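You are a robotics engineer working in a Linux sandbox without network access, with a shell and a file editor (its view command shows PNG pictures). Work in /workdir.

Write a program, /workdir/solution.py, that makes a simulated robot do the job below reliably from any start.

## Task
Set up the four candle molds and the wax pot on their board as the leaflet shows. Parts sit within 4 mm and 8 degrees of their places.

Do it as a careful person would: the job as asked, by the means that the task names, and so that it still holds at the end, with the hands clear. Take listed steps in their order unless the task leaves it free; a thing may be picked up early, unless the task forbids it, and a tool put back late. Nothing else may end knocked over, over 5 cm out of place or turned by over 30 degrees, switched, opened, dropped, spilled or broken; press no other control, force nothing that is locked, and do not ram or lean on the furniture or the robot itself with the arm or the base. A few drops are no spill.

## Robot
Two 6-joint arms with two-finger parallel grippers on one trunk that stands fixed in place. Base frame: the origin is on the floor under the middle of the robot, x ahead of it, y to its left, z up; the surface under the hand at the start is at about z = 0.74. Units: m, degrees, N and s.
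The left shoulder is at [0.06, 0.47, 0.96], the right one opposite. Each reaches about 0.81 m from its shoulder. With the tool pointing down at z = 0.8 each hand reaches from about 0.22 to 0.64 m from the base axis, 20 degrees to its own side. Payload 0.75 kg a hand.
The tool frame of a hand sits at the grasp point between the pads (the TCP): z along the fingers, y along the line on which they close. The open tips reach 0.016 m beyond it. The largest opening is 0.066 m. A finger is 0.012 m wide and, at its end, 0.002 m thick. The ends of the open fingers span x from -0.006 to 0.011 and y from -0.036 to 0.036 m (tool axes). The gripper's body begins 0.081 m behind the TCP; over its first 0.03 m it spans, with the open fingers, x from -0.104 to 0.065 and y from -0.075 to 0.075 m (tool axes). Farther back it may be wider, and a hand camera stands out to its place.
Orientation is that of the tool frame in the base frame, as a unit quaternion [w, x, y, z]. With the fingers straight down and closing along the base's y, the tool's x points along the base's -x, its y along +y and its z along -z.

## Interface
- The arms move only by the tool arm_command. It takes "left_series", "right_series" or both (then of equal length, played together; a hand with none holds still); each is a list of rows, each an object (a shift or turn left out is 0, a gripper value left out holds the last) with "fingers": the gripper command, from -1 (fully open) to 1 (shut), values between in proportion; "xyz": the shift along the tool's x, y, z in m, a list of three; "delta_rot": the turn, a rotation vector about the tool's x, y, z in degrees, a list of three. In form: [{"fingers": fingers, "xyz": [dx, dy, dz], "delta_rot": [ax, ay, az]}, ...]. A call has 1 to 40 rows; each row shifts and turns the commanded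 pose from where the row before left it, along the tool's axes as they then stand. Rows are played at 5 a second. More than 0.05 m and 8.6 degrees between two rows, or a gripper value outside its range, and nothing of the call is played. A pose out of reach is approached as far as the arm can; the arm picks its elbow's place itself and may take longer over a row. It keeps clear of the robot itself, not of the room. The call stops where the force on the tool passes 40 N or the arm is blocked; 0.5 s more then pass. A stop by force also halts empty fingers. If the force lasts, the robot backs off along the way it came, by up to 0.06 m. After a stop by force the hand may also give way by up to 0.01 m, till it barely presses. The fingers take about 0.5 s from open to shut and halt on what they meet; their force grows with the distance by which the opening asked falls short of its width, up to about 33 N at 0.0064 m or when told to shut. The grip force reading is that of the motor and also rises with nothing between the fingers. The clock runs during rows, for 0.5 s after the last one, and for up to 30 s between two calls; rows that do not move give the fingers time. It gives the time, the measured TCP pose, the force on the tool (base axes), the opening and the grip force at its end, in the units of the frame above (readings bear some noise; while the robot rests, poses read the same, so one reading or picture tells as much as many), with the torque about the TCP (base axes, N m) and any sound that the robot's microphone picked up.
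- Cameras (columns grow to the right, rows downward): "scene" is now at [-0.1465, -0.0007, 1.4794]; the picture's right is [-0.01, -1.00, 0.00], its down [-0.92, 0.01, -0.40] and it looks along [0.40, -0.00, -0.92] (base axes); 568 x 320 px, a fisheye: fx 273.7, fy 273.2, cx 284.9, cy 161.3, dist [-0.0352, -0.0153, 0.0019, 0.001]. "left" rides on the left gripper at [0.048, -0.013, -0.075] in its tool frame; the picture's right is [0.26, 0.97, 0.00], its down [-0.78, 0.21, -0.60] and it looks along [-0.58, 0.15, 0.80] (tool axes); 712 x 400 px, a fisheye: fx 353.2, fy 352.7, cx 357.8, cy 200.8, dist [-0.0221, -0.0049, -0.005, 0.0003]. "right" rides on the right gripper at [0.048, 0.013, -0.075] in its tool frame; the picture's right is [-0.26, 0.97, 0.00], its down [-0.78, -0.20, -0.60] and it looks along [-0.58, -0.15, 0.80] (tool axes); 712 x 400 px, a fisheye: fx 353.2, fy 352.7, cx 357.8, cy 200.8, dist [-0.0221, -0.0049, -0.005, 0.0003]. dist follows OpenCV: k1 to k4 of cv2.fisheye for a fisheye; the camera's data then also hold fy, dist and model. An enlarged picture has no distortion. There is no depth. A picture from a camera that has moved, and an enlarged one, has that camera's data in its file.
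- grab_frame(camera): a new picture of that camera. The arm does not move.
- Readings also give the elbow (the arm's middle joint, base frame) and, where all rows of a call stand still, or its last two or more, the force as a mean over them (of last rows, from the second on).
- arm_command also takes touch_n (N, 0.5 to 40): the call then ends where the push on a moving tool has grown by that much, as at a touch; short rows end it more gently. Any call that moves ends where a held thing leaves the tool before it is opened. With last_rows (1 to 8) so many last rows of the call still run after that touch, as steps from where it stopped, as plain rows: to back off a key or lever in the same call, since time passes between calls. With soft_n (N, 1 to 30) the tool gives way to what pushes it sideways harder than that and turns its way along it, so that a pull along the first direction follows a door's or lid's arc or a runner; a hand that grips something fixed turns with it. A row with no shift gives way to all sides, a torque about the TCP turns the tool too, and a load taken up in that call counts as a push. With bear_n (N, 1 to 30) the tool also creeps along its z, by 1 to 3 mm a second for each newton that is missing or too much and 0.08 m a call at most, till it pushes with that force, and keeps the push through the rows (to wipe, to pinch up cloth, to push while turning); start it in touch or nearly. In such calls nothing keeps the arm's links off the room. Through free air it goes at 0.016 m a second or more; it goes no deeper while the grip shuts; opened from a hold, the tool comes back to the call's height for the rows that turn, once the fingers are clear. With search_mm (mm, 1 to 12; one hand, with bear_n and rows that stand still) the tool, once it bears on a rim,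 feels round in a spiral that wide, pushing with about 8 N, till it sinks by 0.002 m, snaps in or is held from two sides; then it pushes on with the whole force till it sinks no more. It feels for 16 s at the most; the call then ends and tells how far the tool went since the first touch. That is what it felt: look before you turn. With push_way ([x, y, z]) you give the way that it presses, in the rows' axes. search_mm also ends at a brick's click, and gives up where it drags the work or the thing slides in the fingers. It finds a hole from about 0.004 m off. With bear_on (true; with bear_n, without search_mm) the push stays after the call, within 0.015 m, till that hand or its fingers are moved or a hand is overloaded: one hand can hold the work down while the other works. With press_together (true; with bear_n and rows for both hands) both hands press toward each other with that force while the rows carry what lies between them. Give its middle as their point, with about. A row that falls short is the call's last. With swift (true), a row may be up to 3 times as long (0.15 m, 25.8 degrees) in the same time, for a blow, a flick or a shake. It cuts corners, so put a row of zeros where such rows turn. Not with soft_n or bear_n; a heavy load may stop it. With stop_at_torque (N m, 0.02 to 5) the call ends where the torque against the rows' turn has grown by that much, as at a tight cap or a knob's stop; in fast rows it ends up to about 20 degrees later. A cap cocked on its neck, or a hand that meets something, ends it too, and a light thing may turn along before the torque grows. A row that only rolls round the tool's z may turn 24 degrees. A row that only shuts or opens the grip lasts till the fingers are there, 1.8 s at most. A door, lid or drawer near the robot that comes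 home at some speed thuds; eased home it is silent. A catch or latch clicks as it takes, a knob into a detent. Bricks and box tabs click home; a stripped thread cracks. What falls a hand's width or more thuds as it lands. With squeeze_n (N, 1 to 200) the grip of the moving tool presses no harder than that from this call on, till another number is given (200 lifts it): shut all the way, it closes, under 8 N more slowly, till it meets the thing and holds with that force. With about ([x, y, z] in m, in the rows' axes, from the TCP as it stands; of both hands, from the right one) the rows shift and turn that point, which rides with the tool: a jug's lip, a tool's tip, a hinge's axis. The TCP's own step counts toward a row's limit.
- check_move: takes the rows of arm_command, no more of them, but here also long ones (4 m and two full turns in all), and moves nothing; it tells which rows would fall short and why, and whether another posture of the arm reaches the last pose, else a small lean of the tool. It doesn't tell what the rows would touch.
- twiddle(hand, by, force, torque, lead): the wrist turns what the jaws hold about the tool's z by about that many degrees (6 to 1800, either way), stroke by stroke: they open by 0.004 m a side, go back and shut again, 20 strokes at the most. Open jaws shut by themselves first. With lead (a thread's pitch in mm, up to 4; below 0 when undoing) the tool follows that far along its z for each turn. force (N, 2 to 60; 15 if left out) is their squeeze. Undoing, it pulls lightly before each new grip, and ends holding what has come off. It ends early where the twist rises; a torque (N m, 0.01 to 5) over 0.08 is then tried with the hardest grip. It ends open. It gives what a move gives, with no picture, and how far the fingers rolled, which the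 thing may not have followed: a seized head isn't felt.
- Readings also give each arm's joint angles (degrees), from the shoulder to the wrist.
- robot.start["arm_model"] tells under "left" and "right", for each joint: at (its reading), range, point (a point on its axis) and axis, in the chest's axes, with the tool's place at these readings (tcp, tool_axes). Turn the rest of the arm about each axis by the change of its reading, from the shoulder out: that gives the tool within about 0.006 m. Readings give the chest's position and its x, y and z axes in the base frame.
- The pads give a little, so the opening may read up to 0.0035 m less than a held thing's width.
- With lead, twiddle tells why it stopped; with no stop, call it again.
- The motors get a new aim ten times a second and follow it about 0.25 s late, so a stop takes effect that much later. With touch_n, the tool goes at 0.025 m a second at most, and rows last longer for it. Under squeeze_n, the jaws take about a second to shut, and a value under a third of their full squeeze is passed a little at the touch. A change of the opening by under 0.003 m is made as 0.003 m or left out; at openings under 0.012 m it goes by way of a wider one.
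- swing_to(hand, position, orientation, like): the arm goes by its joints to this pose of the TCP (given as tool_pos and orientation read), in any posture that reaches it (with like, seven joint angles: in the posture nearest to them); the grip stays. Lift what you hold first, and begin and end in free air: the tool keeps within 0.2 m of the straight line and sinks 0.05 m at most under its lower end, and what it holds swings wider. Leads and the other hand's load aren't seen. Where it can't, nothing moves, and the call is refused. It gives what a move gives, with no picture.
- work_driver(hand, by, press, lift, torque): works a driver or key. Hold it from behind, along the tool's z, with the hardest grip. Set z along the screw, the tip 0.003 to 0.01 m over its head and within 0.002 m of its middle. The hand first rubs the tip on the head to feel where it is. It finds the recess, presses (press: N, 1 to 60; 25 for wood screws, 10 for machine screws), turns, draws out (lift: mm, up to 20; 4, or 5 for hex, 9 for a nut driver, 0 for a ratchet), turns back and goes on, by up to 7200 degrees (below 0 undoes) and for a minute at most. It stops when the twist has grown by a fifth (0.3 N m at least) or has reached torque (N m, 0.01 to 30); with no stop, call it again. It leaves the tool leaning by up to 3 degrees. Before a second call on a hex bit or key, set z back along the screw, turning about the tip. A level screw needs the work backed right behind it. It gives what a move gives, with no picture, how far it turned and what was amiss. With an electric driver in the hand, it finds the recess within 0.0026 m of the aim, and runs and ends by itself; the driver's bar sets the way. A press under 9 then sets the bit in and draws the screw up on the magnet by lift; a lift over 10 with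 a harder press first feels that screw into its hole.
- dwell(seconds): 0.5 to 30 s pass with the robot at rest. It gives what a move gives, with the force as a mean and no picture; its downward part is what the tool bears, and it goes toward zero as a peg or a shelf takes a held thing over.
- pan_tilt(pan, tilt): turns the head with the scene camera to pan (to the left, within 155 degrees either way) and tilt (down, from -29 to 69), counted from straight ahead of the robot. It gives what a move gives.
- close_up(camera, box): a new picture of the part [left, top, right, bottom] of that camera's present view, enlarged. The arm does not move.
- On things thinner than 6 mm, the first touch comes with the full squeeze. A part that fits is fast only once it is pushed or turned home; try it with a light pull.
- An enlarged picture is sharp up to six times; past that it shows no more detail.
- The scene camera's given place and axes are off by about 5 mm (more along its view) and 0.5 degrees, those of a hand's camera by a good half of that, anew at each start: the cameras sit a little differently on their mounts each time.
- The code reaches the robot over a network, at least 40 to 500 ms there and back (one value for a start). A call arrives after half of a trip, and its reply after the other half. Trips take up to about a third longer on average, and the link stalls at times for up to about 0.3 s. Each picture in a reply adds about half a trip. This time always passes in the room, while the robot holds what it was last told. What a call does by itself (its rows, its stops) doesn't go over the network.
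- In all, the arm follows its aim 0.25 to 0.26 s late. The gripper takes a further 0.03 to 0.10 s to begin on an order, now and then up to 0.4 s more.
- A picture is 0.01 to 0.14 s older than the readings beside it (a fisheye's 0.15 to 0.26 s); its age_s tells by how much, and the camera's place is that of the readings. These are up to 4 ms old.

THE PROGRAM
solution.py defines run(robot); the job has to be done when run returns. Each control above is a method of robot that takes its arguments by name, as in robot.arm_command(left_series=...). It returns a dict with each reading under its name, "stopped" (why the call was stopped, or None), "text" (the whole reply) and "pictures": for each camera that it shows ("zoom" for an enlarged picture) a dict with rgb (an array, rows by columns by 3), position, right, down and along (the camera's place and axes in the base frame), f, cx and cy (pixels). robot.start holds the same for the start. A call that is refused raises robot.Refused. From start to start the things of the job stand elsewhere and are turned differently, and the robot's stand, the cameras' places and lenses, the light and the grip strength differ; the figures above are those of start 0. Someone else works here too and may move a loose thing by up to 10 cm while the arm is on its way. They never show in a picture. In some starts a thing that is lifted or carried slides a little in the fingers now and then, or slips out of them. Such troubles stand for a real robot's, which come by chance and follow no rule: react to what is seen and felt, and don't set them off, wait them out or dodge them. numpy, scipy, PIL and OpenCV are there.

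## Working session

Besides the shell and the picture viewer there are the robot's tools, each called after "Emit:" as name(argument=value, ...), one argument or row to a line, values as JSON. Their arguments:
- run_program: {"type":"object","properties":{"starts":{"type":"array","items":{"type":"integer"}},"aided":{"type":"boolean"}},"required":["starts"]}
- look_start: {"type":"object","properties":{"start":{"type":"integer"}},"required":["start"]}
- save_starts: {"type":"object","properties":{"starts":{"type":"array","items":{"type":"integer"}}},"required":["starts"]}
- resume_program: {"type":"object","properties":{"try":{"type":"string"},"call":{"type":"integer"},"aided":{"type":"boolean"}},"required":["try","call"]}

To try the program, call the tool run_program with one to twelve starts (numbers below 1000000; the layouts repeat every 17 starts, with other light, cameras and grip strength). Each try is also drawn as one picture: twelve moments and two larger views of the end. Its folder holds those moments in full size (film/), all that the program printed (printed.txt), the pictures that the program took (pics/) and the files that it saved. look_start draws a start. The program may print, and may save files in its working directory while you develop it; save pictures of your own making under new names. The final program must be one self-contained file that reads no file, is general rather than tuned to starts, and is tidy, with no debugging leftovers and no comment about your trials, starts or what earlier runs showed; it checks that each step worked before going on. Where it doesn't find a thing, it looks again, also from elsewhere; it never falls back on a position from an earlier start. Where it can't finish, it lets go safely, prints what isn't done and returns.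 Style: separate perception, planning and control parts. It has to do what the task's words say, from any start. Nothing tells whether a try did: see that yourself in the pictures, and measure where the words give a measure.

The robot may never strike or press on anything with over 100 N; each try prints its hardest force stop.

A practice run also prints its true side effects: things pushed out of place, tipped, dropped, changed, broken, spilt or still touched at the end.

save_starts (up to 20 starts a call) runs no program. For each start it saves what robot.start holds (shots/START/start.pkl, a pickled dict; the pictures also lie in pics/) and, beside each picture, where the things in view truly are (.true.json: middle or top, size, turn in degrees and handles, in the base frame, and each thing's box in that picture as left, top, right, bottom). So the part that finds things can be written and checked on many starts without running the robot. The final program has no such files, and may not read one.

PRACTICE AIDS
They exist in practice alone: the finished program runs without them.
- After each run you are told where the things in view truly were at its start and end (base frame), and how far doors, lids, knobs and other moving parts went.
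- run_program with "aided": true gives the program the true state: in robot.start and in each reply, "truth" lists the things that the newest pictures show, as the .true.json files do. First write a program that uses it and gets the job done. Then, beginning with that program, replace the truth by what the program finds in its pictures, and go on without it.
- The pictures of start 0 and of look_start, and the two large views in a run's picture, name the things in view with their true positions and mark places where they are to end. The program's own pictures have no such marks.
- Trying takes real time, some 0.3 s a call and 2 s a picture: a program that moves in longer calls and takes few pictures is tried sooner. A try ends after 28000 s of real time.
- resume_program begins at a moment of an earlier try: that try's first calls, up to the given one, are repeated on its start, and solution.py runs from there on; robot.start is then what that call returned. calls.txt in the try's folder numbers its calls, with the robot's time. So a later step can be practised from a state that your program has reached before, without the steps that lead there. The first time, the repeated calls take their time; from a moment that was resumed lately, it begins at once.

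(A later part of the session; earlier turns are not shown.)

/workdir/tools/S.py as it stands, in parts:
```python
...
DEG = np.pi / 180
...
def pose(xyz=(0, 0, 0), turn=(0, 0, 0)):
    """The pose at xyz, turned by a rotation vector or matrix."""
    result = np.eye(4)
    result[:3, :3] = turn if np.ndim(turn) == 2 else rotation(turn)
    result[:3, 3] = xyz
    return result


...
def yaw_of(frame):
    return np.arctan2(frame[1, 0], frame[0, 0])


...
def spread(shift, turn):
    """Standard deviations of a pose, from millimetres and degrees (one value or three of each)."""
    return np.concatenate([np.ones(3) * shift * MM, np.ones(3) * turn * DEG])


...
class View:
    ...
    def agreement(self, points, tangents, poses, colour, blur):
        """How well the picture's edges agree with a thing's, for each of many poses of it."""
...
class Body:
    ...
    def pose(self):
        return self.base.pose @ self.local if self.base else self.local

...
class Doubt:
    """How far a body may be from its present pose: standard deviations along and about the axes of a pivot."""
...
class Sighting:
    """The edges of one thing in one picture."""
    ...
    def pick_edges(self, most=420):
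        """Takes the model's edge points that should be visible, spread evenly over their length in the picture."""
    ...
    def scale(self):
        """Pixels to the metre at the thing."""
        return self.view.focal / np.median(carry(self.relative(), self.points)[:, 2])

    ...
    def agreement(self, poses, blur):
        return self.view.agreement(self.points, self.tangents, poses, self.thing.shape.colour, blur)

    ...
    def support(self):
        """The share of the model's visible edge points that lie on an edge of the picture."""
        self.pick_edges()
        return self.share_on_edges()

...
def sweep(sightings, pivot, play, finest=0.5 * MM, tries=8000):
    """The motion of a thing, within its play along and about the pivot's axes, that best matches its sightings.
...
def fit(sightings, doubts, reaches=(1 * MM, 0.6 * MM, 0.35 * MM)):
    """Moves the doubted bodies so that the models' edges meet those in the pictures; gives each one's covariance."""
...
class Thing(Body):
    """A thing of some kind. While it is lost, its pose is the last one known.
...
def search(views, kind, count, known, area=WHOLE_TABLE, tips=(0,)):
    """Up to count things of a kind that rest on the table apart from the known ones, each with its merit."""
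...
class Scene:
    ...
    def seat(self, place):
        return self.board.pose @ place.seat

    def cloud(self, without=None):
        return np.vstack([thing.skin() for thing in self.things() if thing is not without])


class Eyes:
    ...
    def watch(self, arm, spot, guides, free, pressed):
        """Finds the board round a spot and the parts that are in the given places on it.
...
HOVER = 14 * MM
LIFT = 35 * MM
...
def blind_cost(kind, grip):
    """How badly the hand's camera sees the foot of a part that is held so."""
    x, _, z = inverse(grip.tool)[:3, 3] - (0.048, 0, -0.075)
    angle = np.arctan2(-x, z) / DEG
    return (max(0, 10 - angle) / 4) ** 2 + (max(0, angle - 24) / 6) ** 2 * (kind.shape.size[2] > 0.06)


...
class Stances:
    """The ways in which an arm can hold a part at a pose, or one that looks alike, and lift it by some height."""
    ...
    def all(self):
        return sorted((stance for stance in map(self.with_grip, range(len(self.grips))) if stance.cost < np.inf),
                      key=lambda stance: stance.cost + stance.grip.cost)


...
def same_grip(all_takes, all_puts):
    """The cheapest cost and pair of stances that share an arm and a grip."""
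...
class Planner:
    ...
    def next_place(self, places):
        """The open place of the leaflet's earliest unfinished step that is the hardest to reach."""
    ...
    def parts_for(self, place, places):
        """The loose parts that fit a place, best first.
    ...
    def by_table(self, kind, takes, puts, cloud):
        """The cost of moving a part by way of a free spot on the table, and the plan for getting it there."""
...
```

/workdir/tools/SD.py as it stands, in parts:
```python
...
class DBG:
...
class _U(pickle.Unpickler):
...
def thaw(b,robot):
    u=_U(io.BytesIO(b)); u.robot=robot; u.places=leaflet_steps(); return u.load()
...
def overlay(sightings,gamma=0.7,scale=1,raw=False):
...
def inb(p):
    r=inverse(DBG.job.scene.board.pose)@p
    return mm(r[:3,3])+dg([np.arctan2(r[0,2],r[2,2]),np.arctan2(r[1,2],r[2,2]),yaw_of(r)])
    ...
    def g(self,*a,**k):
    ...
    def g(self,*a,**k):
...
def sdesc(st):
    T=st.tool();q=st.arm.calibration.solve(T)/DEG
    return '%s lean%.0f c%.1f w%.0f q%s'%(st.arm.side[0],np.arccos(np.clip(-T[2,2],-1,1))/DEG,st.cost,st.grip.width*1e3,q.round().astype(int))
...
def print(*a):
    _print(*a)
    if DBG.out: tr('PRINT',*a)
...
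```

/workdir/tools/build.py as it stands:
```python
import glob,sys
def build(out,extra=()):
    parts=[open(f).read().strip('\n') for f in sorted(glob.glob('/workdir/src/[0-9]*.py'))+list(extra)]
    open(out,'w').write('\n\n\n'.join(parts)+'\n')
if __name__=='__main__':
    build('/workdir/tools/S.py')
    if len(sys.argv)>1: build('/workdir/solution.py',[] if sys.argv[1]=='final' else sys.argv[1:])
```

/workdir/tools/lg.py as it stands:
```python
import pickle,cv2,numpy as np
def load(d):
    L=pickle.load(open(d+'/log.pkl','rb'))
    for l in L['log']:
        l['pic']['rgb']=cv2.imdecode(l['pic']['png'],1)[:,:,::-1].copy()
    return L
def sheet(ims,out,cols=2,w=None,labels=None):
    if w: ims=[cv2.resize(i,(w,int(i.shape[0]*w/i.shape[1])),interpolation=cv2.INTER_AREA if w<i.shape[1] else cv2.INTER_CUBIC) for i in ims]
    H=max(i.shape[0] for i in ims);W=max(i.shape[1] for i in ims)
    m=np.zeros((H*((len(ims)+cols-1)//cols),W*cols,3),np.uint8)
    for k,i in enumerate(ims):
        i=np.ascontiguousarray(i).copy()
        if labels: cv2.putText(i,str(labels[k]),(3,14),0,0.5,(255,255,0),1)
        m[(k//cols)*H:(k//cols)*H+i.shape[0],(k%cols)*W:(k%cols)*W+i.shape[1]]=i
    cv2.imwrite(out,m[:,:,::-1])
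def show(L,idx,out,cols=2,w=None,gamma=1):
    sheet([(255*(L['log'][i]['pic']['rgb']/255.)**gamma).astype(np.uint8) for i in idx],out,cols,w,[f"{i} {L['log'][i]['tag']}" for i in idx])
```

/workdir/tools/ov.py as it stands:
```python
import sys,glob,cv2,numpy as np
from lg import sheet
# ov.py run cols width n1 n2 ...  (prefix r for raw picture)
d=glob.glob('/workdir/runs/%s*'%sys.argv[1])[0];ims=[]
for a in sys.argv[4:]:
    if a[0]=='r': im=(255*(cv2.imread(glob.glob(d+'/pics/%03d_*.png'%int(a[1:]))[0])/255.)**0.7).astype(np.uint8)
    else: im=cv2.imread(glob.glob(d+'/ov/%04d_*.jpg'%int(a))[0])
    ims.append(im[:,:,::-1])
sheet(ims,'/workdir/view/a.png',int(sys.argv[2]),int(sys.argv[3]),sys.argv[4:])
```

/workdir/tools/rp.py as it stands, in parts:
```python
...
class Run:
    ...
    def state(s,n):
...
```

```bash
cd /workdir/tools; export OMP_NUM_THREADS=1 OPENBLAS_NUM_THREADS=1; python3 st.py 042
```

```text
042_start116 214:bridge dh[0.1 0.6 0.7][-7.6  0.4  0.7]; 234:bridge(4.0)#2; 240:bridge(4.0)#3; 246:bridge(4.0)#4; 253:bridge(4.0)#5; 259:bridge(4.0)#6; 263:bridge(4.0)#7; 269:bridge(4.0)#8; 270:bridge Setback: the bridge doesn't go in.; 297:bridge(4.0)#2; 305:bridge(4.0)#3; 310:bridge(4.0)#4; 317:bridge(4.0)#5; 322:bridge Setback: the bridge doesn't sit in its place.; 385:votive mold Setback: the votive mold isn't where it was.; 451:votive mold Setback: stopped in row 5 (right hand): the held thing left the tool.; 463:FALLEN votive mold 0.77 moved (-1.3 4.4 -27.2) lean 0 ERR (0.6 6.7 1.9) yaw 0.0 tilt 0.2/0 13.8s; 475:votive mold dh[-1.8  0.   2.9][0.1 2.3 0. ]; 613:wick bar set_down
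    low: WAb=0.00@216 FI.votive m=0.21@385 WA.wick bar=0.40@628 WA.bridge=0.41@338 WA.narrow p=0.59@165
042_start118 70:wide panel Setback: stopped in row 6 (left hand): the held thing left the tool.; 81:FALLEN wide panel 0.73 moved (-0.4 -0.0 -31.8) lean 0 ERR (-0.1 -1.2 -0.8) yaw -0.4 tilt 0.2/0 34.3s; 222:collar Setback: stopped in row 7 (left hand): the held thing left the tool.; 234:FALLEN collar 0.70 moved (-0.9 1.3 -33.9) lean 0 ERR (-0.7 -0.5 -0.8) yaw -0.3 tilt 0.4/0 20.9s
    low: WAb=0.02@207 WA.collar=0.56@246 WA.narrow p=0.57@200
042_start119 217:bridge dh[-0.2 -0.2 -3.4][-0.3  0.6 -0.1]; 501:wick bar(38.0)#2
    low: WA.collar=0.02@193 WA.wick bar=0.44@482
042_start121 256:votive mold Setback: stopped in row 9 (right hand): the held thing left the tool.; 268:FALLEN votive mold 0.80 moved (-7.5 -2.2 -34.5) lean 0 ERR (0.3 -1.5 0.8) yaw 0.0 tilt 0.1/0 12.6s; 330:votive mold dh[1.6 0.1 3.5][ 0.1 -2.2 -0. ]; 351:short wick pin dh[-1.8  0.  -3. ][ 0.1  2.  -0. ]; 472:wick bar Setback: the wick bar isn't where it was.; 497:wick bar dh[ 0.9 -0.   3.6][-0.2 -0.1 -0.2]
    low: FI.wick bar=0.00@472
042_start125 236:bridge(4.0)#2; 307:votive mold Setback: stopped in row 6 (right hand): the held thing left the tool.; 319:FALLEN votive mold 0.81 moved (-4.7 3.5 -36.7) lean 0 ERR (2.3 -1.6 0.7) yaw 0.0 tilt 0.2/0 13.3s; 333:votive mold set_down; 377:votive mold set_down; 410:short wick pin dh[ 2.5 -0.   0.3][ 0.  -1.7 -0. ]; 483:wick bar set_down; 533:wick bar set_down; 540:wick bar Setback: the wick bar isn't where it was.; 558:wick bar dh[-0.5  0.   2.6][ 0.1  0.2 -0.2]; 586:wick bar set_down
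    low: FI.wick bar=0.03@540 FIb=0.10@272 WA.narrow p=0.52@136 WA.wide pan=0.55@71
042_start126 64:floor seal(6.0)#2; 74:floor seal(6.0)#3; 147:narrow panel hand_over; 161:narrow panel hand_over; 173:narrow panel dh[ 7.4  0.5 -3.4][ 0.3 -2.2  0.4]; 417:short wick pin dh[-0.7  0.1  2.5][ 0.1 -0.4 -0. ]; 420:short wick pin dh[ 1.5 -4.4  0.1][-3.6 -0.5 -2.4]; 420:short wick pin Setback: the left arm doesn't reach there.; 423:short wick pin dh[-1.5  3.2 -0. ][2.4 1.1 1.6]; 427:short wick pin dh[ 0.7  1.1 -2.2][ 1.  -0.2  0.8]; 427:short wick pin set_down; 609:wax pot Setback: the wax pot isn't where it was.
    low: FI.wax pot=0.02@609 WAb=0.31@330 WA.wide pan=0.48@89 WAL.short wi=0.56@417
```

```bash
cd /workdir/tools; export OMP_NUM_THREADS=1 OPENBLAS_NUM_THREADS=1; awk '$1>=204 && $1<=350' ../runs/042_start116/trace.txt | grep -v settle | cut -c1-250; ls ../runs/042_start116/ov | sed -n '/^02[0-3]/p' | tr '\n' ' '
```

```text
 212  477.7     set_fingers 0.0 -> 15.2 g27.7 F[ 6 -2  0]
 214  480.3     CHECK_LOAD l L0.93/158 dh(0.1 0.6 0.7)(-7.6 0.4 0.7) @(-158.8 133.2 34.4)(-3.7 -6.9 155.3) ERR (0.1 -1.5 -1.7) yaw 0.3 tilt 7.8/21 1.5s 
 214  480.3   insert l lean17 c0.0 w19 q[ 34  25  93   2  45 126]
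 215  487.9     pass_gate (11.0)
 216  487.9       WATCH l L0.85/171 dh(-0.2 0.0 0.2)(0.0 0.1 -0.3) @(-149.4 0.4 135.3)(-0.2 4.1 179.8) ERR (0.6 -2.2 -1.7) yaw -0.2 tilt 4.1/8 b0.00/23(0.0 0.0 0.0) | collar 0.83/280 @(-149.6 0.4 97.9)(0.0 0.1 90.0) ERR (0.5 0.2 -0.5) yaw -0.0 tilt 0
 218  491.4       WATCH l L0.84/172 dh(0.0 -0.0 -0.0)(-0.0 -0.0 -0.0) @(-150.8 -0.1 122.9)(0.2 4.1 -179.9) ERR (0.2 -1.7 -1.1) yaw 0.1 tilt 4.1/8 b0.29/21(0.0 0.0 0.0) | collar 0.80/283 @(-149.7 0.3 97.9)(-0.1 0.1 90.0) ERR (0.4 0.1 -0.4) yaw -0.0 ti
 224  501.6       lower n1 to 7.0 off(-1.4 0.7 7.5) @(-150.7 -1.7 117.1)(-0.1 4.0 179.8) F[ 2 -2  0] 
 224  501.6     pass_gate (4.0)
 225  501.6       WATCH l b0.00/12(0.0 0.0 0.0) | collar 0.81/290 @(-149.9 0.6 98.0)(-0.2 0.2 89.9) ERR (1.1 0.3 -0.4) yaw -0.1 tilt 0.3/0 0.3s 
 228  506.8       lower n1 to 0.0 off(3.2 -1.2 6.1) @(-148.9 3.0 115.7)(-0.5 3.3 -179.9) F[ 1  0 10] 
 230  508.2       WATCH l L0.86/168 dh(-0.2 0.0 0.3)(0.0 0.3 -0.1) @(-149.5 -0.4 119.0)(-0.3 4.0 -180.0) ERR (0.4 -2.0 -1.0) yaw 0.0 tilt 4.0/8 b1.00/16(0.0 0.0 0.0) | collar 0.84/282 @(-149.6 0.7 98.0)(-0.0 0.3 89.8) ERR (0.4 -0.4 -0.4) yaw -0.2 til
 234  514.8       lower n1 to 0.0 off(1.4 -0.8 6.3) @(-149.3 1.1 115.9)(-0.5 3.6 -179.9) F[1 0 4] 
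 236  516.2       WATCH l L0.86/176 dh(-0.1 0.0 0.2)(0.1 0.2 -0.1) @(-150.0 -0.8 121.5)(-0.3 4.1 179.8) ERR (1.0 -2.4 -0.5) yaw -0.2 tilt 4.1/8 b0.81/16(0.0 0.0 0.0) | collar 0.84/283 @(-149.5 0.9 98.0)(-0.1 0.3 90.0) ERR (0.5 -0.3 -0.3) yaw -0.0 til
 240  523.3       lower n2 to 0.0 off(2.4 -0.7 6.4) @(-149.8 3.2 116.0)(-0.5 3.3 -179.9) F[-2  0  8] 
 242  524.7       WATCH l L0.89/177 dh(-0.2 -0.0 0.3)(0.1 0.7 -0.1) @(-149.4 -0.1 121.7)(-0.9 3.7 -179.7) ERR (0.4 -1.8 -0.3) yaw 0.3 tilt 3.8/7 b0.00/17(0.0 0.0 0.0) | collar 0.85/280 @(-149.8 0.4 98.0)(-0.1 0.3 90.0) ERR (0.2 0.2 -0.4) yaw -0.0 til
 246  531.4       lower n2 to 0.0 off(3.1 -0.9 6.1) @(-148.4 2.2 115.8)(-0.6 3.1 -179.8) F[-1  0  8] 
 248  532.8       WATCH l L0.89/175 dh(-0.1 0.1 0.2)(0.0 0.3 -0.3) @(-149.3 -1.6 120.2)(-0.2 4.1 179.5) ERR (0.7 -2.2 -0.8) yaw 0.5 tilt 4.1/7 b0.00/13(0.0 0.0 0.0) | collar 0.85/290 @(-149.2 1.0 98.0)(0.0 0.3 89.7) ERR (0.8 -0.2 -0.3) yaw -0.3 tilt 
 253  541.3       lower n2 to 0.0 off(2.6 -0.5 6.8) @(-148.2 3.8 116.4)(-0.6 3.3 -179.7) F[-5  4  4] 
 255  542.7       WATCH l L0.86/176 dh(-0.0 0.0 0.1)(0.0 0.1 -0.0) @(-147.8 1.7 119.6)(-0.2 3.9 179.9) ERR (1.1 -1.9 -0.4) yaw -0.1 tilt 3.8/7 b0.00/24(0.0 0.0 0.0) | collar 0.82/285 @(-148.8 0.8 98.0)(0.2 0.2 89.4) ERR (0.3 -0.3 -0.4) yaw 0.4 tilt 0
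 259  549.7       lower n2 to 0.0 off(2.4 -2.1 6.8) @(-148.1 2.2 116.4)(-0.6 3.2 -179.9) F[1 0 3] 
 261  551.1       WATCH l L0.90/171 dh(0.2 0.0 -0.2)(0.0 -0.3 -0.0) @(-150.5 -1.1 119.4)(0.3 4.1 -179.9) ERR (0.6 -1.7 -0.6) yaw 0.1 tilt 3.8/7 b0.00/13(0.0 0.0 0.0) | collar 0.86/286 @(-149.7 0.8 97.9)(-0.1 0.3 90.1) ERR (0.3 -0.4 -0.4) yaw 0.1 tilt
 263  555.0       lower n2 to 0.0 off(2.6 -0.7 6.2) @(-149.1 1.5 115.8)(-0.5 3.1 -180.0) F[-2  0  7] 
 265  556.5       WATCH l L0.86/154 dh(0.6 0.0 -0.8)(0.0 -1.1 0.1) @(-151.4 -1.8 118.9)(1.3 4.5 179.8) ERR (-0.1 -2.4 -2.1) yaw -0.2 tilt 3.4/7 b0.00/13(0.0 0.0 0.0) | collar 0.81/291 @(-149.9 1.0 97.9)(-0.1 0.3 89.8) ERR (0.1 -0.2 -0.4) yaw -0.2 til
 269  563.0       lower n1 to 0.0 off(1.3 0.6 5.9) @(-150.5 2.1 115.6)(-0.2 4.0 -179.8) F[-1  0  4] 
 270  564.4 PRINT Setback: the bridge doesn't go in.
 270  564.4 recover 
 273  568.8   CHECK_LOAD l L0.88/162 dh(-0.4 -0.1 0.2)(-0.2 0.7 -0.0) @(-152.0 0.2 218.4)(-0.7 3.5 179.9) ERR (-0.1 -2.6 -1.6) yaw -0.1 tilt 3.6/7 0.4s 
 273  568.8 fill bridge (-150.0 0.0 108.0)
 273  568.8   insert l lean10 c0.0 w19 q[ 38  49  48   1  92 -50]
 275  585.3     pass_gate (11.0)
 276  585.3       WATCH l L0.86/177 dh(-0.1 -0.0 0.1)(0.0 0.4 0.0) @(-152.2 -1.1 130.6)(0.8 -3.5 0.2) ERR (1.1 1.0 -1.4) yaw 0.2 tilt 3.6/8 b1.00/257(0.5 0.1 -0.3) | collar 0.86/269 @(-149.9 0.6 98.0)(0.2 0.1 89.8) ERR (0.2 -0.6 -0.3) yaw -0.2 tilt 0
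 278  588.7       WATCH l L0.88/178 dh(0.0 0.0 0.0)(0.0 -0.1 -0.0) @(-149.5 0.2 126.5)(-0.2 -4.3 0.2) ERR (0.6 0.3 -1.5) yaw 0.2 tilt 4.3/7 b1.00/244(0.2 0.3 0.2) | collar 0.86/282 @(-149.9 0.5 98.1)(0.4 -0.0 89.9) ERR (0.2 -0.7 -0.2) yaw -0.1 tilt 0
 283  597.8       lower n1 to 7.0 off(-0.6 -0.3 8.5) @(-149.8 -0.0 118.1)(-0.2 -4.1 0.0) F[-5  4 -2] 
 283  597.8     pass_gate (4.0)
 284  597.8       WATCH l b1.00/249(-0.1 -0.3 -0.1) | collar 0.88/286 @(-150.0 0.7 98.2)(0.5 0.0 89.9) ERR (0.1 -0.5 -0.2) yaw -0.1 tilt 0.4/0 0.5s 
 289  605.6       lower n1 to 0.0 off(0.1 0.1 5.8) @(-150.1 1.0 115.4)(-0.5 -4.6 0.0) F[ 5 -4  7] 
 291  607.0       WATCH l L0.86/175 dh(-0.3 0.0 0.5)(0.0 0.9 -0.1) @(-150.9 0.5 123.1)(0.8 -4.0 0.0) ERR (0.3 0.6 -0.9) yaw 0.0 tilt 4.1/7 b1.00/247(-0.1 -0.3 0.0) | collar 0.87/280 @(-149.4 0.4 98.2)(0.8 -0.0 89.8) ERR (0.8 -0.8 -0.1) yaw 0.8 tilt 0
 297  617.0       lower n2 to 0.0 off(2.7 -1.1 5.3) @(-148.5 2.9 115.0)(-0.6 -4.7 0.1) F[ 4 -3  7] 
 299  618.4       WATCH l L0.86/176 dh(-0.3 0.1 0.7)(-0.0 1.5 -0.2) @(-149.3 0.7 120.5)(1.3 -3.8 -0.1) ERR (1.0 0.8 -0.5) yaw -0.1 tilt 4.0/7 b1.00/247(-0.1 0.3 -0.2) | collar 0.87/286 @(-149.7 -0.1 98.2)(0.6 0.0 89.8) ERR (0.5 -0.4 -0.1) yaw -0.2 ti
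 305  628.1       lower n1 to 0.0 off(1.3 -0.5 6.4) @(-149.8 1.9 116.0)(-0.3 -4.6 0.2) F[ 6 -5  8] 
 307  629.5       WATCH l L0.86/174 dh(-0.3 0.0 0.3)(0.0 0.7 -0.1) @(-150.7 0.2 119.8)(0.7 -3.8 -0.2) ERR (0.5 0.4 -0.2) yaw -0.2 tilt 3.8/7 b1.00/251(-0.1 0.1 -0.1) | collar 0.89/280 @(-150.1 0.1 98.3)(0.5 0.1 89.9) ERR (0.1 -1.1 -0.1) yaw -0.1 tilt
 310  634.9       lower n1 to 0.0 off(1.3 -0.8 6.7) @(-148.6 0.9 116.3)(-0.5 -4.6 0.1) F[ 6 -4  6] 
 312  636.3       WATCH l L0.87/174 dh(-0.3 0.1 0.4)(0.0 0.7 -0.1) @(-150.4 -1.0 121.7)(0.7 -4.0 0.1) ERR (-0.1 1.1 -0.4) yaw 0.1 tilt 4.0/7 b1.00/249(-0.0 -0.4 0.3) | collar 0.80/280 @(-150.2 0.0 98.4)(0.6 -0.2 89.9) ERR (-0.0 -1.3 0.1) yaw -0.1 til
 317  645.0       lower n2 to 0.0 off(0.9 -1.8 1.5) @(-147.8 1.7 111.1)(-0.5 -4.6 0.2) F[ 4 -4  5] 
 318  645.9     set_fingers 30.7 -> 30.8 g0.1 F[ 3 -2  0]
 320  648.2   FIND_SEATED l b1.00/329(0.3 0.3 -0.1) | bridge 0.95/171 @(-147.8 -0.5 110.4)(2.9 -0.2 -0.2) ERR (0.8 -0.7 0.4) yaw -0.2 tilt 2.9/3 0.6s 0.9532163742690059
 322  654.4   FIND_SEATED l b0.98/246(-0.0 0.1 0.1) | bridge 1.00/203 @(-147.8 -0.4 110.2)(2.6 0.0 -0.6) ERR (0.7 -0.6 0.2) yaw -0.6 tilt 2.6/3 1.2s 1.0
 322  654.4 PRINT Setback: the bridge doesn't sit in its place.
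 322  654.4 recover 
 324  658.2   set_fingers 30.8 -> 30.8 g0.1 F[0 0 0]
 326  665.6 fill bridge (-150.0 0.0 108.0)
 326  665.6   take l lean3 c2.6 w16 q[ 37  39  65   1  76 -51]
 327  668.7     set_fingers 30.0 -> 30.8 g0.0 F[-1  0 -1]
 329  674.6     FIND_PART l | bridge 0.77/248 @(-147.9 -0.3 110.7)(3.3 -0.0 -0.2) ERR (0.7 -0.4 0.7) yaw -0.2 tilt 3.3/3 0.6s 
 334  682.7     set_fingers 0.0 -> 14.8 g27.7 F[ 4 -4  0]
 336  685.3     CHECK_LOAD l L0.96/189 dh(0.2 -0.1 -0.1)(-0.0 0.3 -0.0) @(-147.1 0.0 150.8)(3.2 -0.4 -0.1) ERR (0.5 -1.2 0.8) yaw -0.1 tilt 3.2/3 0.3s 
 336  685.3   insert l lean0 c0.0 w16 q[ 36  38  69   3  73 -52]
 337  688.3     pass_gate (11.0)
 338  688.3       WATCH l L0.96/189 dh(-0.0 -0.0 -0.0)(-0.0 0.0 -0.0) @(-149.7 -2.3 132.4)(-0.1 0.1 -0.1) ERR (0.4 -1.5 0.4) yaw -0.1 tilt 0.1/0 b1.00/250(0.2 -0.2 -0.0) | collar 0.41/259 @(-149.6 -0.7 98.3)(0.2 -1.3 89.8) ERR (0.6 -1.2 0.6) yaw -0.2
 340  690.6       WATCH l L0.93/189 dh(-0.0 -0.0 0.0)(-0.0 -0.0 0.0) @(-150.7 -1.9 122.8)(-0.0 0.0 0.1) ERR (-0.5 -1.1 0.8) yaw 0.1 tilt 0.1/0 b1.00/240(-0.2 -0.3 0.2) | collar 0.51/235 @(-149.6 -0.7 98.3)(0.2 -1.3 89.8) ERR (0.5 -2.2 0.6) yaw -0.2 t
 344  697.9       lower n3 to 7.0 off(2.3 -1.1 7.9) @(-148.6 0.7 115.9)(-0.6 -0.7 0.1) F[ 1 -1  5] 
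 344  697.9     pass_gate (4.0)
 345  697.9       WATCH l b1.00/209(0.3 0.4 -0.2) | collar 0.50/245 @(-149.6 -0.7 98.3)(0.2 -1.3 89.8) ERR (0.5 -3.2 0.6) yaw -0.2 tilt 0.0/0 0.5s 
 348  703.2       lower n2 to 0.0 off(0.6 0.4 0.8) @(-150.1 -1.0 108.8)(-0.3 -0.3 0.1) F[-5  4  0] 
 349  704.2     set_fingers 30.0 -> 30.0 g0.1 F[-3  3 -1]
0200_find_seated.jpg 0203_find_part.jpg 0214_check_load.jpg 0216_watch.jpg 0218_watch.jpg 0225_watch.jpg 0230_watch.jpg 0236_watch.jpg 
```

```bash
cd /workdir/tools; export OMP_NUM_THREADS=1 OPENBLAS_NUM_THREADS=1; awk '$1>=200 && $1<=213' ../runs/042_start116/trace.txt | cut -c1-250; python3 ov.py 042_start116 3 600 203 214 216 230 320 338; cat t60.py; grep -h "take.*w19" ../runs/0[34]*/trace.txt | wc -l;  grep "take.*w19" ../runs/0[34]*/trace.txt | cut -c1-150
```

```text
 200  427.8   FIND_SEATED l b1.00/48(0.0 0.0 0.0) | collar 0.85/339 @(-149.7 0.2 97.9)(0.1 0.1 89.9) ERR (0.4 -0.0 -0.5) yaw -0.1 tilt 0.2/0 1.0s 0.8495575221238938
 200  427.8   PRINT Placed a collar.
 200  427.8 fill bridge (-150.0 0.0 108.0)
 200  427.8   take l lean21 c2.1 w19 q[23 57 58 16 48 81]
 201  458.9     set_fingers 30.7 -> 31.2 g0.1 F[ 4 -2  0]
 203  464.2     FIND_PART l | bridge 0.98/240 @(-158.3 134.7 0.2)(0.0 -0.0 154.7) ERR (1.2 1.1 0.2) yaw -0.3 tilt 0.0/0 0.3s 
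 206  469.1     settle n3 off(0.8 0.4 -1.3) 0.1 F[ 2 -1  0]
 211  476.7     settle n4 off(-0.4 0.4 -0.1) 0.4 F[ 7 -4 -2]
 212  477.7     set_fingers 0.0 -> 15.2 g27.7 F[ 6 -2  0]
from rp import *
from builtins import print
R=Run(sys.argv[1]);f=R.d+'/snap/%04d_fill.pkl'%int(sys.argv[2])
J=thaw(open(f,'rb').read(),R);DBG.job=J;DBG.out=sys.stdout
place=J.planner.next_place(J.places);print(place.kind.name,J.scene.seat(place)[:3,3])
for part in J.planner.parts_for(place,J.places):
    kind=part.kind;cloud=J.scene.cloud(without=part);print(part.pose[:3,3],yaw_of(part.pose)/DEG)
    grips=kind.grips
    takes=[Stances(arm,kind,grips,part.pose,LIFT,cloud) for arm in J.arms]
    blind=[blind_cost(kind,g) for g in grips]
    puts=[Stances(arm,kind,grips,J.scene.seat(place),max(place.gates)+HOVER,cloud,blind,kind.cants) for arm in J.arms]
    for s in takes+puts: print(s.arm.side,np.isfinite(s.bounds).sum(),len(s.all()),[sdesc(x) for x in s.all()[:2]])
    print(same_grip(takes,puts)[0],len(J.planner.free_poses(kind,cloud)),J.planner.by_table(kind,takes,puts,cloud)[0])
    for w in J.planner.free_poses(kind,cloud):
        there=[Stances(arm,kind,grips,w,LIFT,cloud) for arm in J.arms]
        print(w[:2,3],yaw_of(w)/DEG,round(same_grip(takes,there)[0],1),round(same_grip(there,puts)[0],1))
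1
../runs/042_start116/trace.txt: 200  427.8   take l lean21 c2.1 w19 q[23 57 58 16 48 81]
```

View /workdir/view/a.png

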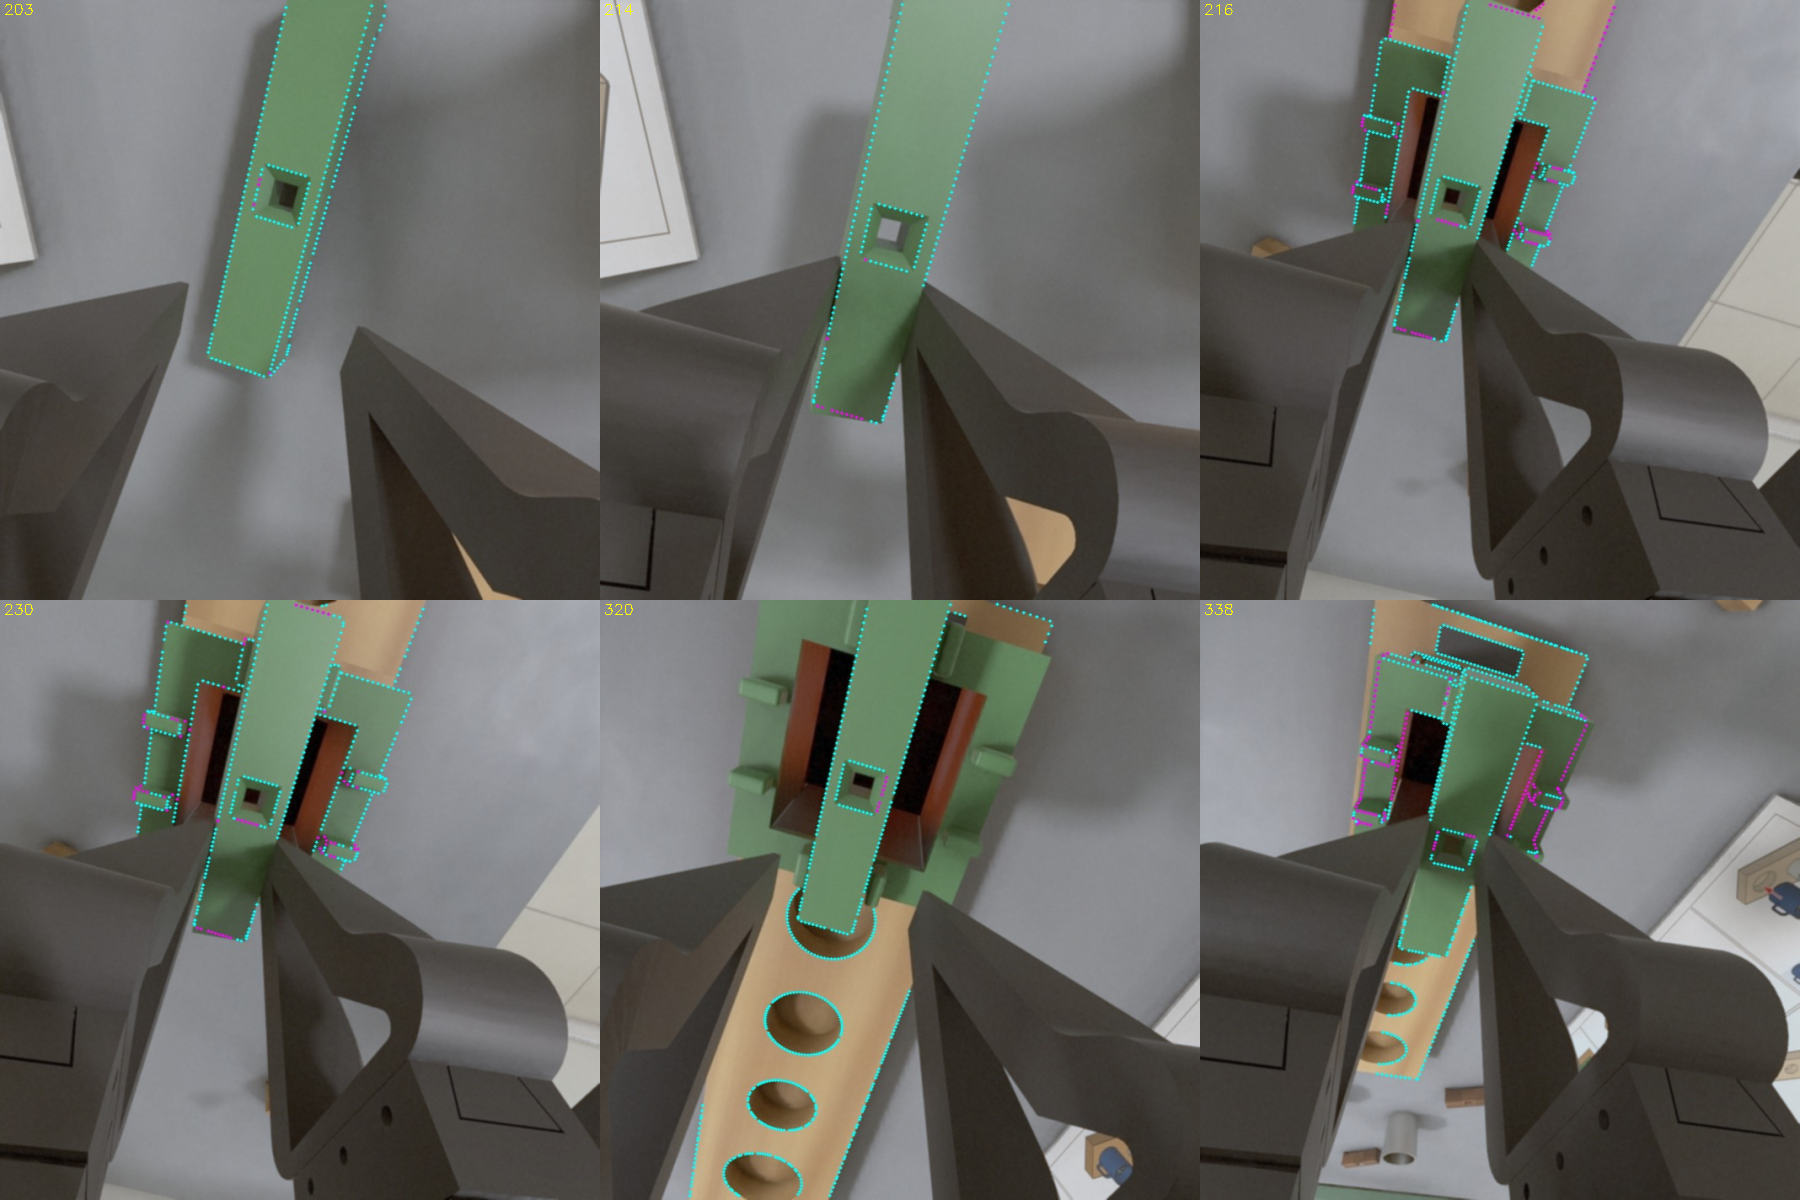

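```bash
cd /workdir/tools; export OMP_NUM_THREADS=1 OPENBLAS_NUM_THREADS=1; python3 - <<'E'
import glob,re
for f in sorted(glob.glob('/workdir/runs/0*/trace.txt')):
    L=open(f).read().split('\n');part=''
    for i,l in enumerate(L):
        m=re.match(r'\s*(\d+)\s+[\d.]+\s+(\S+)\s*(.*)',l)
        if not m: continue
        n,w,r=m.groups()
        if w=='fill': part=r
        if w=='take' and part.startswith(('bridge','wick bar')):
            nxt=[x for x in L[i+1:i+14] if 'CHECK_LOAD' in x or 'set_fingers 0.0' in x][:2]
            lean=int(re.search(r'lean(\d+)',r).group(1))
            t=re.search(r'tilt ([\d.]+)/(\S+)',' '.join(nxt));dh=re.search(r'dh\(.*?\)\((\S+)',' '.join(nxt))
            if 'w19' in r or 'w18' in r or 'w17' in r or (t and t.group(2)!='None' and float(t.group(2))>5) or (dh and abs(float(dh.group(1)))>3): print(f[14:30],n,part[:9],r,*[' '.join(x.split()[2:])[:170] for x in nxt],sep=' | ')
E
```

```text
031_start49/trac | 532 | wick bar  | r lean36 c4.9 w18 q[34 66 45  7 32 77] | set_fingers 0.0 -> 20.0 g19.9 F[1 2 0] | CHECK_LOAD r L1.00/173 dh(0.3 0.0 -0.1)(0.1 -0.1 0.4) @(171.1 96.0 33.6)(0.0 0.3 -138.2) ERR (2.1 0.0 -0.4) yaw -0.2 tilt 0.3/0 0.3s
032_start34/trac | 309 | bridge (- | l lean16 c5.8 w20 q[ 38  30  84 -15  56 -37] | set_fingers 0.0 -> 17.3 g25.6 F[-2 0 3] | CHECK_LOAD l L0.92/221 dh(0.0 3.0 -1.5)(15.3 -0.0 -0.2) @(-150.7 5.5 147.4)(0.1 -27.9 179.7) ERR (-0.2 -1.4 0.4) yaw 0.7 tilt 27.9/27 1.3s RAISED
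042_start116/tra | 200 | bridge (- | l lean21 c2.1 w19 q[23 57 58 16 48 81] | set_fingers 0.0 -> 15.2 g27.7 F[ 6 -2 0] | CHECK_LOAD l L0.93/158 dh(0.1 0.6 0.7)(-7.6 0.4 0.7) @(-158.8 133.2 34.4)(-3.7 -6.9 155.3) ERR (0.1 -1.5 -1.7) yaw 0.3 tilt 7.8/21 1.5s
```

```bash
cd /workdir/tools; export OMP_NUM_THREADS=1 OPENBLAS_NUM_THREADS=1; cat > t75.py <<'E'
from rp import *
from builtins import print
R=Run(sys.argv[1]);f=R.d+'/snap/%04d_fill.pkl'%int(sys.argv[2])
J=thaw(open(f,'rb').read(),R);DBG.job=J;DBG.out=sys.stdout
place=J.planner.next_place(J.places);print(place.kind.name,J.scene.seat(place)[:3,3])
for part in J.planner.parts_for(place,J.places)[:1]:
    kind=part.kind;cloud=J.scene.cloud(without=part);print(part.pose[:3,3],yaw_of(part.pose)/DEG)
    for grips in ([g for g in kind.grips if abs(g.width-0.0187)>1e-5],kind.grips):
        t=time.time()
        takes=[Stances(arm,kind,grips,part.pose,LIFT,cloud) for arm in J.arms]
        blind=[blind_cost(kind,g) for g in grips]
        puts=[Stances(arm,kind,grips,J.scene.seat(place),max(place.gates)+HOVER,cloud,blind,kind.cants) for arm in J.arms]
        c,a,b=same_grip(takes,puts);print(len(grips),c,sdesc(a),sdesc(b),a.grip.cost,'%.1fs'%(time.time()-t))
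        for s in takes+puts: print('  ',s.arm.side,np.isfinite(s.bounds).sum(),[(sdesc(x),x.grip.cost) for x in s.all()[:2]])
        c,p=J.planner.by_table(kind,takes,puts,cloud);print('  table',c,p and sdesc(p.take))
E
python3 t75.py 042_start116 200
```

```text
bridge [0.47 0.15 0.85]
[0.61 0.17 0.74] 66.6876930571211Traceback (most recent call last):
  File "/workdir/tools/t75.py", line 13, in <module>
    c,a,b=same_grip(takes,puts);print(len(grips),c,sdesc(a),sdesc(b),a.grip.cost,'%.1fs'%(time.time()-t))
                                                   ~~~~~^^^
  File "/workdir/tools/SD.py", line 2405, in sdesc
    T=st.tool();q=st.arm.calibration.solve(T)/DEG
      ^^^^^^^
AttributeError: 'NoneType' object has no attribute 'tool'
```

```bash
cd /workdir/tools; export OMP_NUM_THREADS=1 OPENBLAS_NUM_THREADS=1; sed -i 's/c,sdesc(a),sdesc(b),a.grip.cost,/c,a and (sdesc(a),sdesc(b),a.grip.cost),/' t75.py; python3 t75.py 042_start116 200; cat ../src/40_kin.py | head -70
```

```text
bridge [0.47 0.15 0.85]
[0.61 0.17 0.74] 66.6876930571211
114 inf None 0.0s
   left 0 []
   right 0 []
   left 114 [('l lean0 c2.6 w16 q[ 36  38  69   3  73 -52]', 0.0), ('l lean0 c2.6 w16 q[ 36  38  69   3  73 -52]', 0.0)]
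   right 0 []
  table inf None
366 19.14155651696325 ('l lean21 c2.1 w19 q[23 57 58 16 48 81]', 'l lean17 c9.4 w19 q[ 34  25  93   2  45 126]', 7.625) 5.3s
   left 210 [('l lean27 c3.2 w19 q[20 59 56 29 51 70]', 6.0), ('l lean27 c3.2 w19 q[20 59 56 29 51 70]', 6.0)]
   right 0 []
   left 342 [('l lean0 c2.6 w16 q[ 36  38  69   3  73 -52]', 0.0), ('l lean0 c2.6 w16 q[ 36  38  69   3  73 -52]', 0.0)]
   right 12 []
  table 20.412849998606177 l lean21 c2.1 w19 q[23 57 58 16 48 81]
# ======================================================================================================================
# Kinematics
# ======================================================================================================================


def tool_pose(reply, side):
    w, x, y, z = reply[side + "_orientation"]
    return pose(reply[side + "_tool_pos"], Rotation.from_quat([x, y, z, w]).as_matrix())


class Chain:
    """The joints of one arm. Angles are in radians and leave out the joint that is locked."""

    def __init__(self, start, side):
        model = start["arm_model"][side]
        chest = pose(start["chest position"], np.array(start["chest axes"]).T)
        self.moving = [i for i, (low, high) in enumerate(model["range"]) if high > low]
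        self.rest = np.array(model["at"])[self.moving] * DEG
        self.low, self.high = np.array(model["range"])[self.moving].T * DEG
        self.points = carry(chest, np.array(model["point"])[self.moving])
        self.axes = unit(np.array(model["axis"])[self.moving] @ chest[:3, :3].T)
        self.tool = chest @ pose(model["tcp"], Rotation.from_matrix(np.array(model["tool_axes"]).T).as_matrix())
        self.measure_links()

    def links(self, angles):
        """The tool's pose, and the joints' points and axes, at these angles."""
        frame, points, axes = np.eye(4), np.empty((6, 3)), np.empty((6, 3))
        for i, (point, axis, change) in enumerate(zip(self.points, self.axes, angles - self.rest)):
            points[i], axes[i] = frame[:3, :3] @ point + frame[:3, 3], frame[:3, :3] @ axis
            turn = rotation(axis * change)
            frame = frame @ pose(point - turn @ point, turn)
        return frame @ self.tool, points, axes

    def forward(self, angles):
        return self.links(angles)[0]

    def jacobian(self, angles):
        """The tool's pose, and how it shifts and turns in the base's axes with each joint."""
        tool, points, axes = self.links(angles)
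        return tool, np.hstack([np.cross(axes, tool[:3, 3] - points), axes]).T

    def measure_links(self):
        """Finds the measures that the closed-form inverse needs, from the posture with a level forearm."""
        tool, points, axes = self.links(np.array([0, 0, 90, 0, 90, 0]) * DEG)
        self.shoulder, self.upper_arm = points[1], (points[2] - points[1])[[0, 2]]
        self.forearm, self.hand = np.linalg.norm(points[4] - points[2]), np.linalg.norm(tool[:3, 3] - points[4])
        self.signs = np.sign(axes[np.arange(6), [2, 1, 1, 0, 1, 2]]) * (1, 1, 1, 1, 1, -1)

    def solve(self, tools):
        """Joint angles, with the elbow up and the wrist bent down, for one or many poses; NaN if out of reach."""
        wrist = tools[..., :3, 3] - self.hand * tools[..., :3, 2] - self.shoulder
        out, up = np.hypot(wrist[..., 0], wrist[..., 1]), wrist[..., 2]
        span, upper = np.hypot(out, up), np.linalg.norm(self.upper_arm)
        opening = (upper ** 2 + span ** 2 - self.forearm ** 2) / (2 * upper * span)
        rise = np.arctan2(up, out) + np.arccos(np.where(np.abs(opening) < 1, opening, np.nan))
        pan = np.arctan2(wrist[..., 1], wrist[..., 0])
        lift = np.arctan2(self.upper_arm[1], self.upper_arm[0]) - rise
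        pitch = np.arctan2(upper * np.sin(rise) - up, out - upper * np.cos(rise))
        along = np.stack([np.cos(pan) * np.cos(pitch), np.sin(pan) * np.cos(pitch), -np.sin(pitch)], axis=-1)
        side = np.stack([-np.sin(pan), np.cos(pan), 0 * pan], axis=-1)
        seen = np.stack([along, side, np.cross(along, side)], axis=-2) @ tools[..., :3, :3]
        roll = np.arctan2(seen[..., 1, 2], -seen[..., 2, 2])
        bend = np.arccos(np.clip(seen[..., 0, 2], -1, 1))
        spin = np.arctan2(seen[..., 0, 1], -seen[..., 0, 0])
        return np.stack([pan, lift, pitch - lift + np.pi / 2, roll, bend, spin], axis=-1) * self.signs

    def weight_torques(self, angles):
        """The torque of the arm's own weight about each joint."""
        tool, points, axes = self.links(angles)
        ends = np.vstack([points[1:], tool[:3, 3]])
```

```bash
cd /workdir/tools; export OMP_NUM_THREADS=1 OPENBLAS_NUM_THREADS=1; cat > t76.py <<'E'
from rp import *
from builtins import print
R=Run(sys.argv[1]);n=int(sys.argv[2])
J,nm,a,k=R.state(n);arm,spot,guides=a[:3]
parts=[J.scene.placed[g] for g in guides];before=[p.local for p in parts]
DBG.sight=[];J.eyes.watch(*a,**k)
for p,b,g in zip(parts,before,guides):
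    s=[s for s in DBG.sight if s.thing is p][0];after=p.local
    for name,l in (('before',b),('after',after),('berth',p.berths[J.scene.board])):
        p.local=l;sup=s.support();ag=s.agreement(p.pose[None],1)[0];t=inb(p.pose)
        fit([s],{p:Doubt(p,p.pose,spread((1.5,1.5,.5),(2,2,3))/2.5)})
        print(name,t,'%.2f %.2f'%(sup,ag),'-> fit',inb(p.pose),'%.2f'%s.support())
E
python3 t76.py 042_start116 338;python3 t76.py 042_start116 345; grep -h "WATCH" ../runs/0{33,36,42}*/trace.txt | grep -o "| collar [0-9.]*" | awk '{print $3}' | sort -n | awk '{a[NR]=$1} END{print NR,a[1],a[2],a[3],a[4],a[5],a[6],a[8],a[10],a[int(NR/2)]}'
```

```text
 338  688.3 WATCH l L0.96/189 dh(-0.0 -0.0 -0.0)(-0.0 0.0 -0.0) @(-149.7 -2.3 132.4)(-0.1 0.1 -0.1) ERR (0.4 -1.5 0.4) yaw -0.1 tilt 0.1/0 b1.00/250(0.2 -0.2 -0.0) | collar 0.41/259 @(-149.6 -0.7 98.3)(0.2 -1.3 89.8) ERR (0.6 -1.2 0.6) yaw -0.2 tilt 0.0/0 0.8s 
before (-150.2 0.0 98.4)(0.6 -0.2 89.9) 0.35 0.48 -> fit (-149.7 -0.2 98.4)(0.6 -0.5 89.9) 0.87
after (-149.6 -0.7 98.3)(0.2 -1.3 89.8) 0.41 0.34 -> fit (-149.5 -1.2 98.3)(-0.1 -1.4 89.8) 0.50
berth (-150.0 0.0 98.0)(-0.0 -0.0 90.0) 0.51 0.47 -> fit (-149.5 -0.2 98.0)(0.3 -0.1 89.9) 0.83
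 345  697.9 WATCH l b1.00/209(0.3 0.4 -0.2) | collar 0.50/245 @(-149.6 -0.7 98.3)(0.2 -1.3 89.8) ERR (0.5 -3.2 0.6) yaw -0.2 tilt 0.0/0 0.4s 
before (-149.6 -0.7 98.3)(0.2 -1.3 89.8) 0.50 0.39 -> fit (-149.4 -0.5 98.3)(-0.1 -1.1 89.7) 0.51
after (-149.6 -0.7 98.3)(0.2 -1.3 89.8) 0.50 0.39 -> fit (-149.4 -0.5 98.3)(-0.1 -1.1 89.7) 0.51
berth (-150.0 0.0 98.0)(-0.0 -0.0 90.0) 0.16 0.26 -> fit (-149.5 0.8 98.0)(0.2 0.2 89.8) 0.88
66 0.41 0.50 0.51 0.77 0.78 0.78 0.80 0.80 0.84
```

```bash
cd /workdir/tools; export OMP_NUM_THREADS=1 OPENBLAS_NUM_THREADS=1; cat >> t76.py <<'E'
    p.local=b;s.pick_edges();play=spread((1.5,1.5,.5),(2,2,3));piv=p.pose;d=Doubt(p,piv,play/2.5+spread(.05,.02))
    p.pose=sweep([s],piv,play)@p.pose;print('sweep',inb(p.pose),'%.2f %.2f'%(s.support(),s.agreement(p.pose[None],1)[0]),s.scale())
    fit([s],{p:d});print('fit',inb(p.pose),'%.2f %.2f'%(s.support(),s.agreement(p.pose[None],1)[0]))
    good=Thing(p.kind,b,J.scene.board);s2=Sighting(s.view,good,[x for x in s.blockers if x is not p]);good.local=p.berths[J.scene.board];fit([s2],{good:Doubt(good,good.pose,play/2.5)})
    print([(bl,s.agreement(np.array([p.pose,good.pose]),bl).round(2)) for bl in (1,2,3,4,6)])
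    cv2.imwrite('/workdir/view/a.png',np.hstack([overlay([s])[:600,150:750],overlay([s2])[:600,150:750]])[:,:,::-1])
E
python3 t76.py 042_start116 345;python3 t76.py 042_start116 338
```

```text
 345  697.9 WATCH l b1.00/209(0.3 0.4 -0.2) | collar 0.50/245 @(-149.6 -0.7 98.3)(0.2 -1.3 89.8) ERR (0.5 -3.2 0.6) yaw -0.2 tilt 0.0/0 0.5s 
before (-149.6 -0.7 98.3)(0.2 -1.3 89.8) 0.50 0.39 -> fit (-149.4 -0.5 98.3)(-0.1 -1.1 89.7) 0.51
after (-149.6 -0.7 98.3)(0.2 -1.3 89.8) 0.50 0.39 -> fit (-149.4 -0.5 98.3)(-0.1 -1.1 89.7) 0.51
berth (-150.0 0.0 98.0)(-0.0 -0.0 90.0) 0.16 0.26 -> fit (-149.5 0.8 98.0)(0.2 0.2 89.8) 0.88
sweep (-149.6 -1.7 98.3)(-0.7 -4.7 88.8) 0.18 0.13 4382.829179317927
fit (-149.2 -1.1 98.3)(-0.2 -4.4 90.2) 0.24 0.16
[(1, array([0.16, 0.58], dtype=float32)), (2, array([0.14, 0.51], dtype=float32)), (3, array([0.18, 0.56], dtype=float32)), (4, array([0.21, 0.58], dtype=float32)), (6, array([0.28, 0.57], dtype=float32))]
 338  688.3 WATCH l L0.96/189 dh(-0.0 -0.0 -0.0)(-0.0 0.0 -0.0) @(-149.7 -2.3 132.4)(-0.1 0.1 -0.1) ERR (0.4 -1.5 0.4) yaw -0.1 tilt 0.1/0 b1.00/250(0.2 -0.2 -0.0) | collar 0.41/259 @(-149.6 -0.7 98.3)(0.2 -1.3 89.8) ERR (0.6 -1.2 0.6) yaw -0.2 tilt 0.0/0 0.7s 
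before (-150.2 0.0 98.4)(0.6 -0.2 89.9) 0.35 0.48 -> fit (-149.7 -0.2 98.4)(0.6 -0.5 89.9) 0.87
after (-149.6 -0.7 98.3)(0.2 -1.3 89.8) 0.41 0.34 -> fit (-149.5 -1.2 98.3)(-0.1 -1.4 89.8) 0.50
berth (-150.0 0.0 98.0)(-0.0 -0.0 90.0) 0.51 0.47 -> fit (-149.5 -0.2 98.0)(0.3 -0.1 89.9) 0.83
sweep (-149.5 -0.3 98.4)(-0.1 -1.5 90.1) 0.42 0.30 3672.257875416752
fit (-149.6 -0.7 98.3)(0.2 -1.3 89.8) 0.41 0.34
[(1, array([0.34, 0.57], dtype=float32)), (2, array([0.31, 0.5 ], dtype=float32)), (3, array([0.4 , 0.56], dtype=float32)), (4, array([0.45, 0.58], dtype=float32)), (6, array([0.49, 0.57], dtype=float32))]
```

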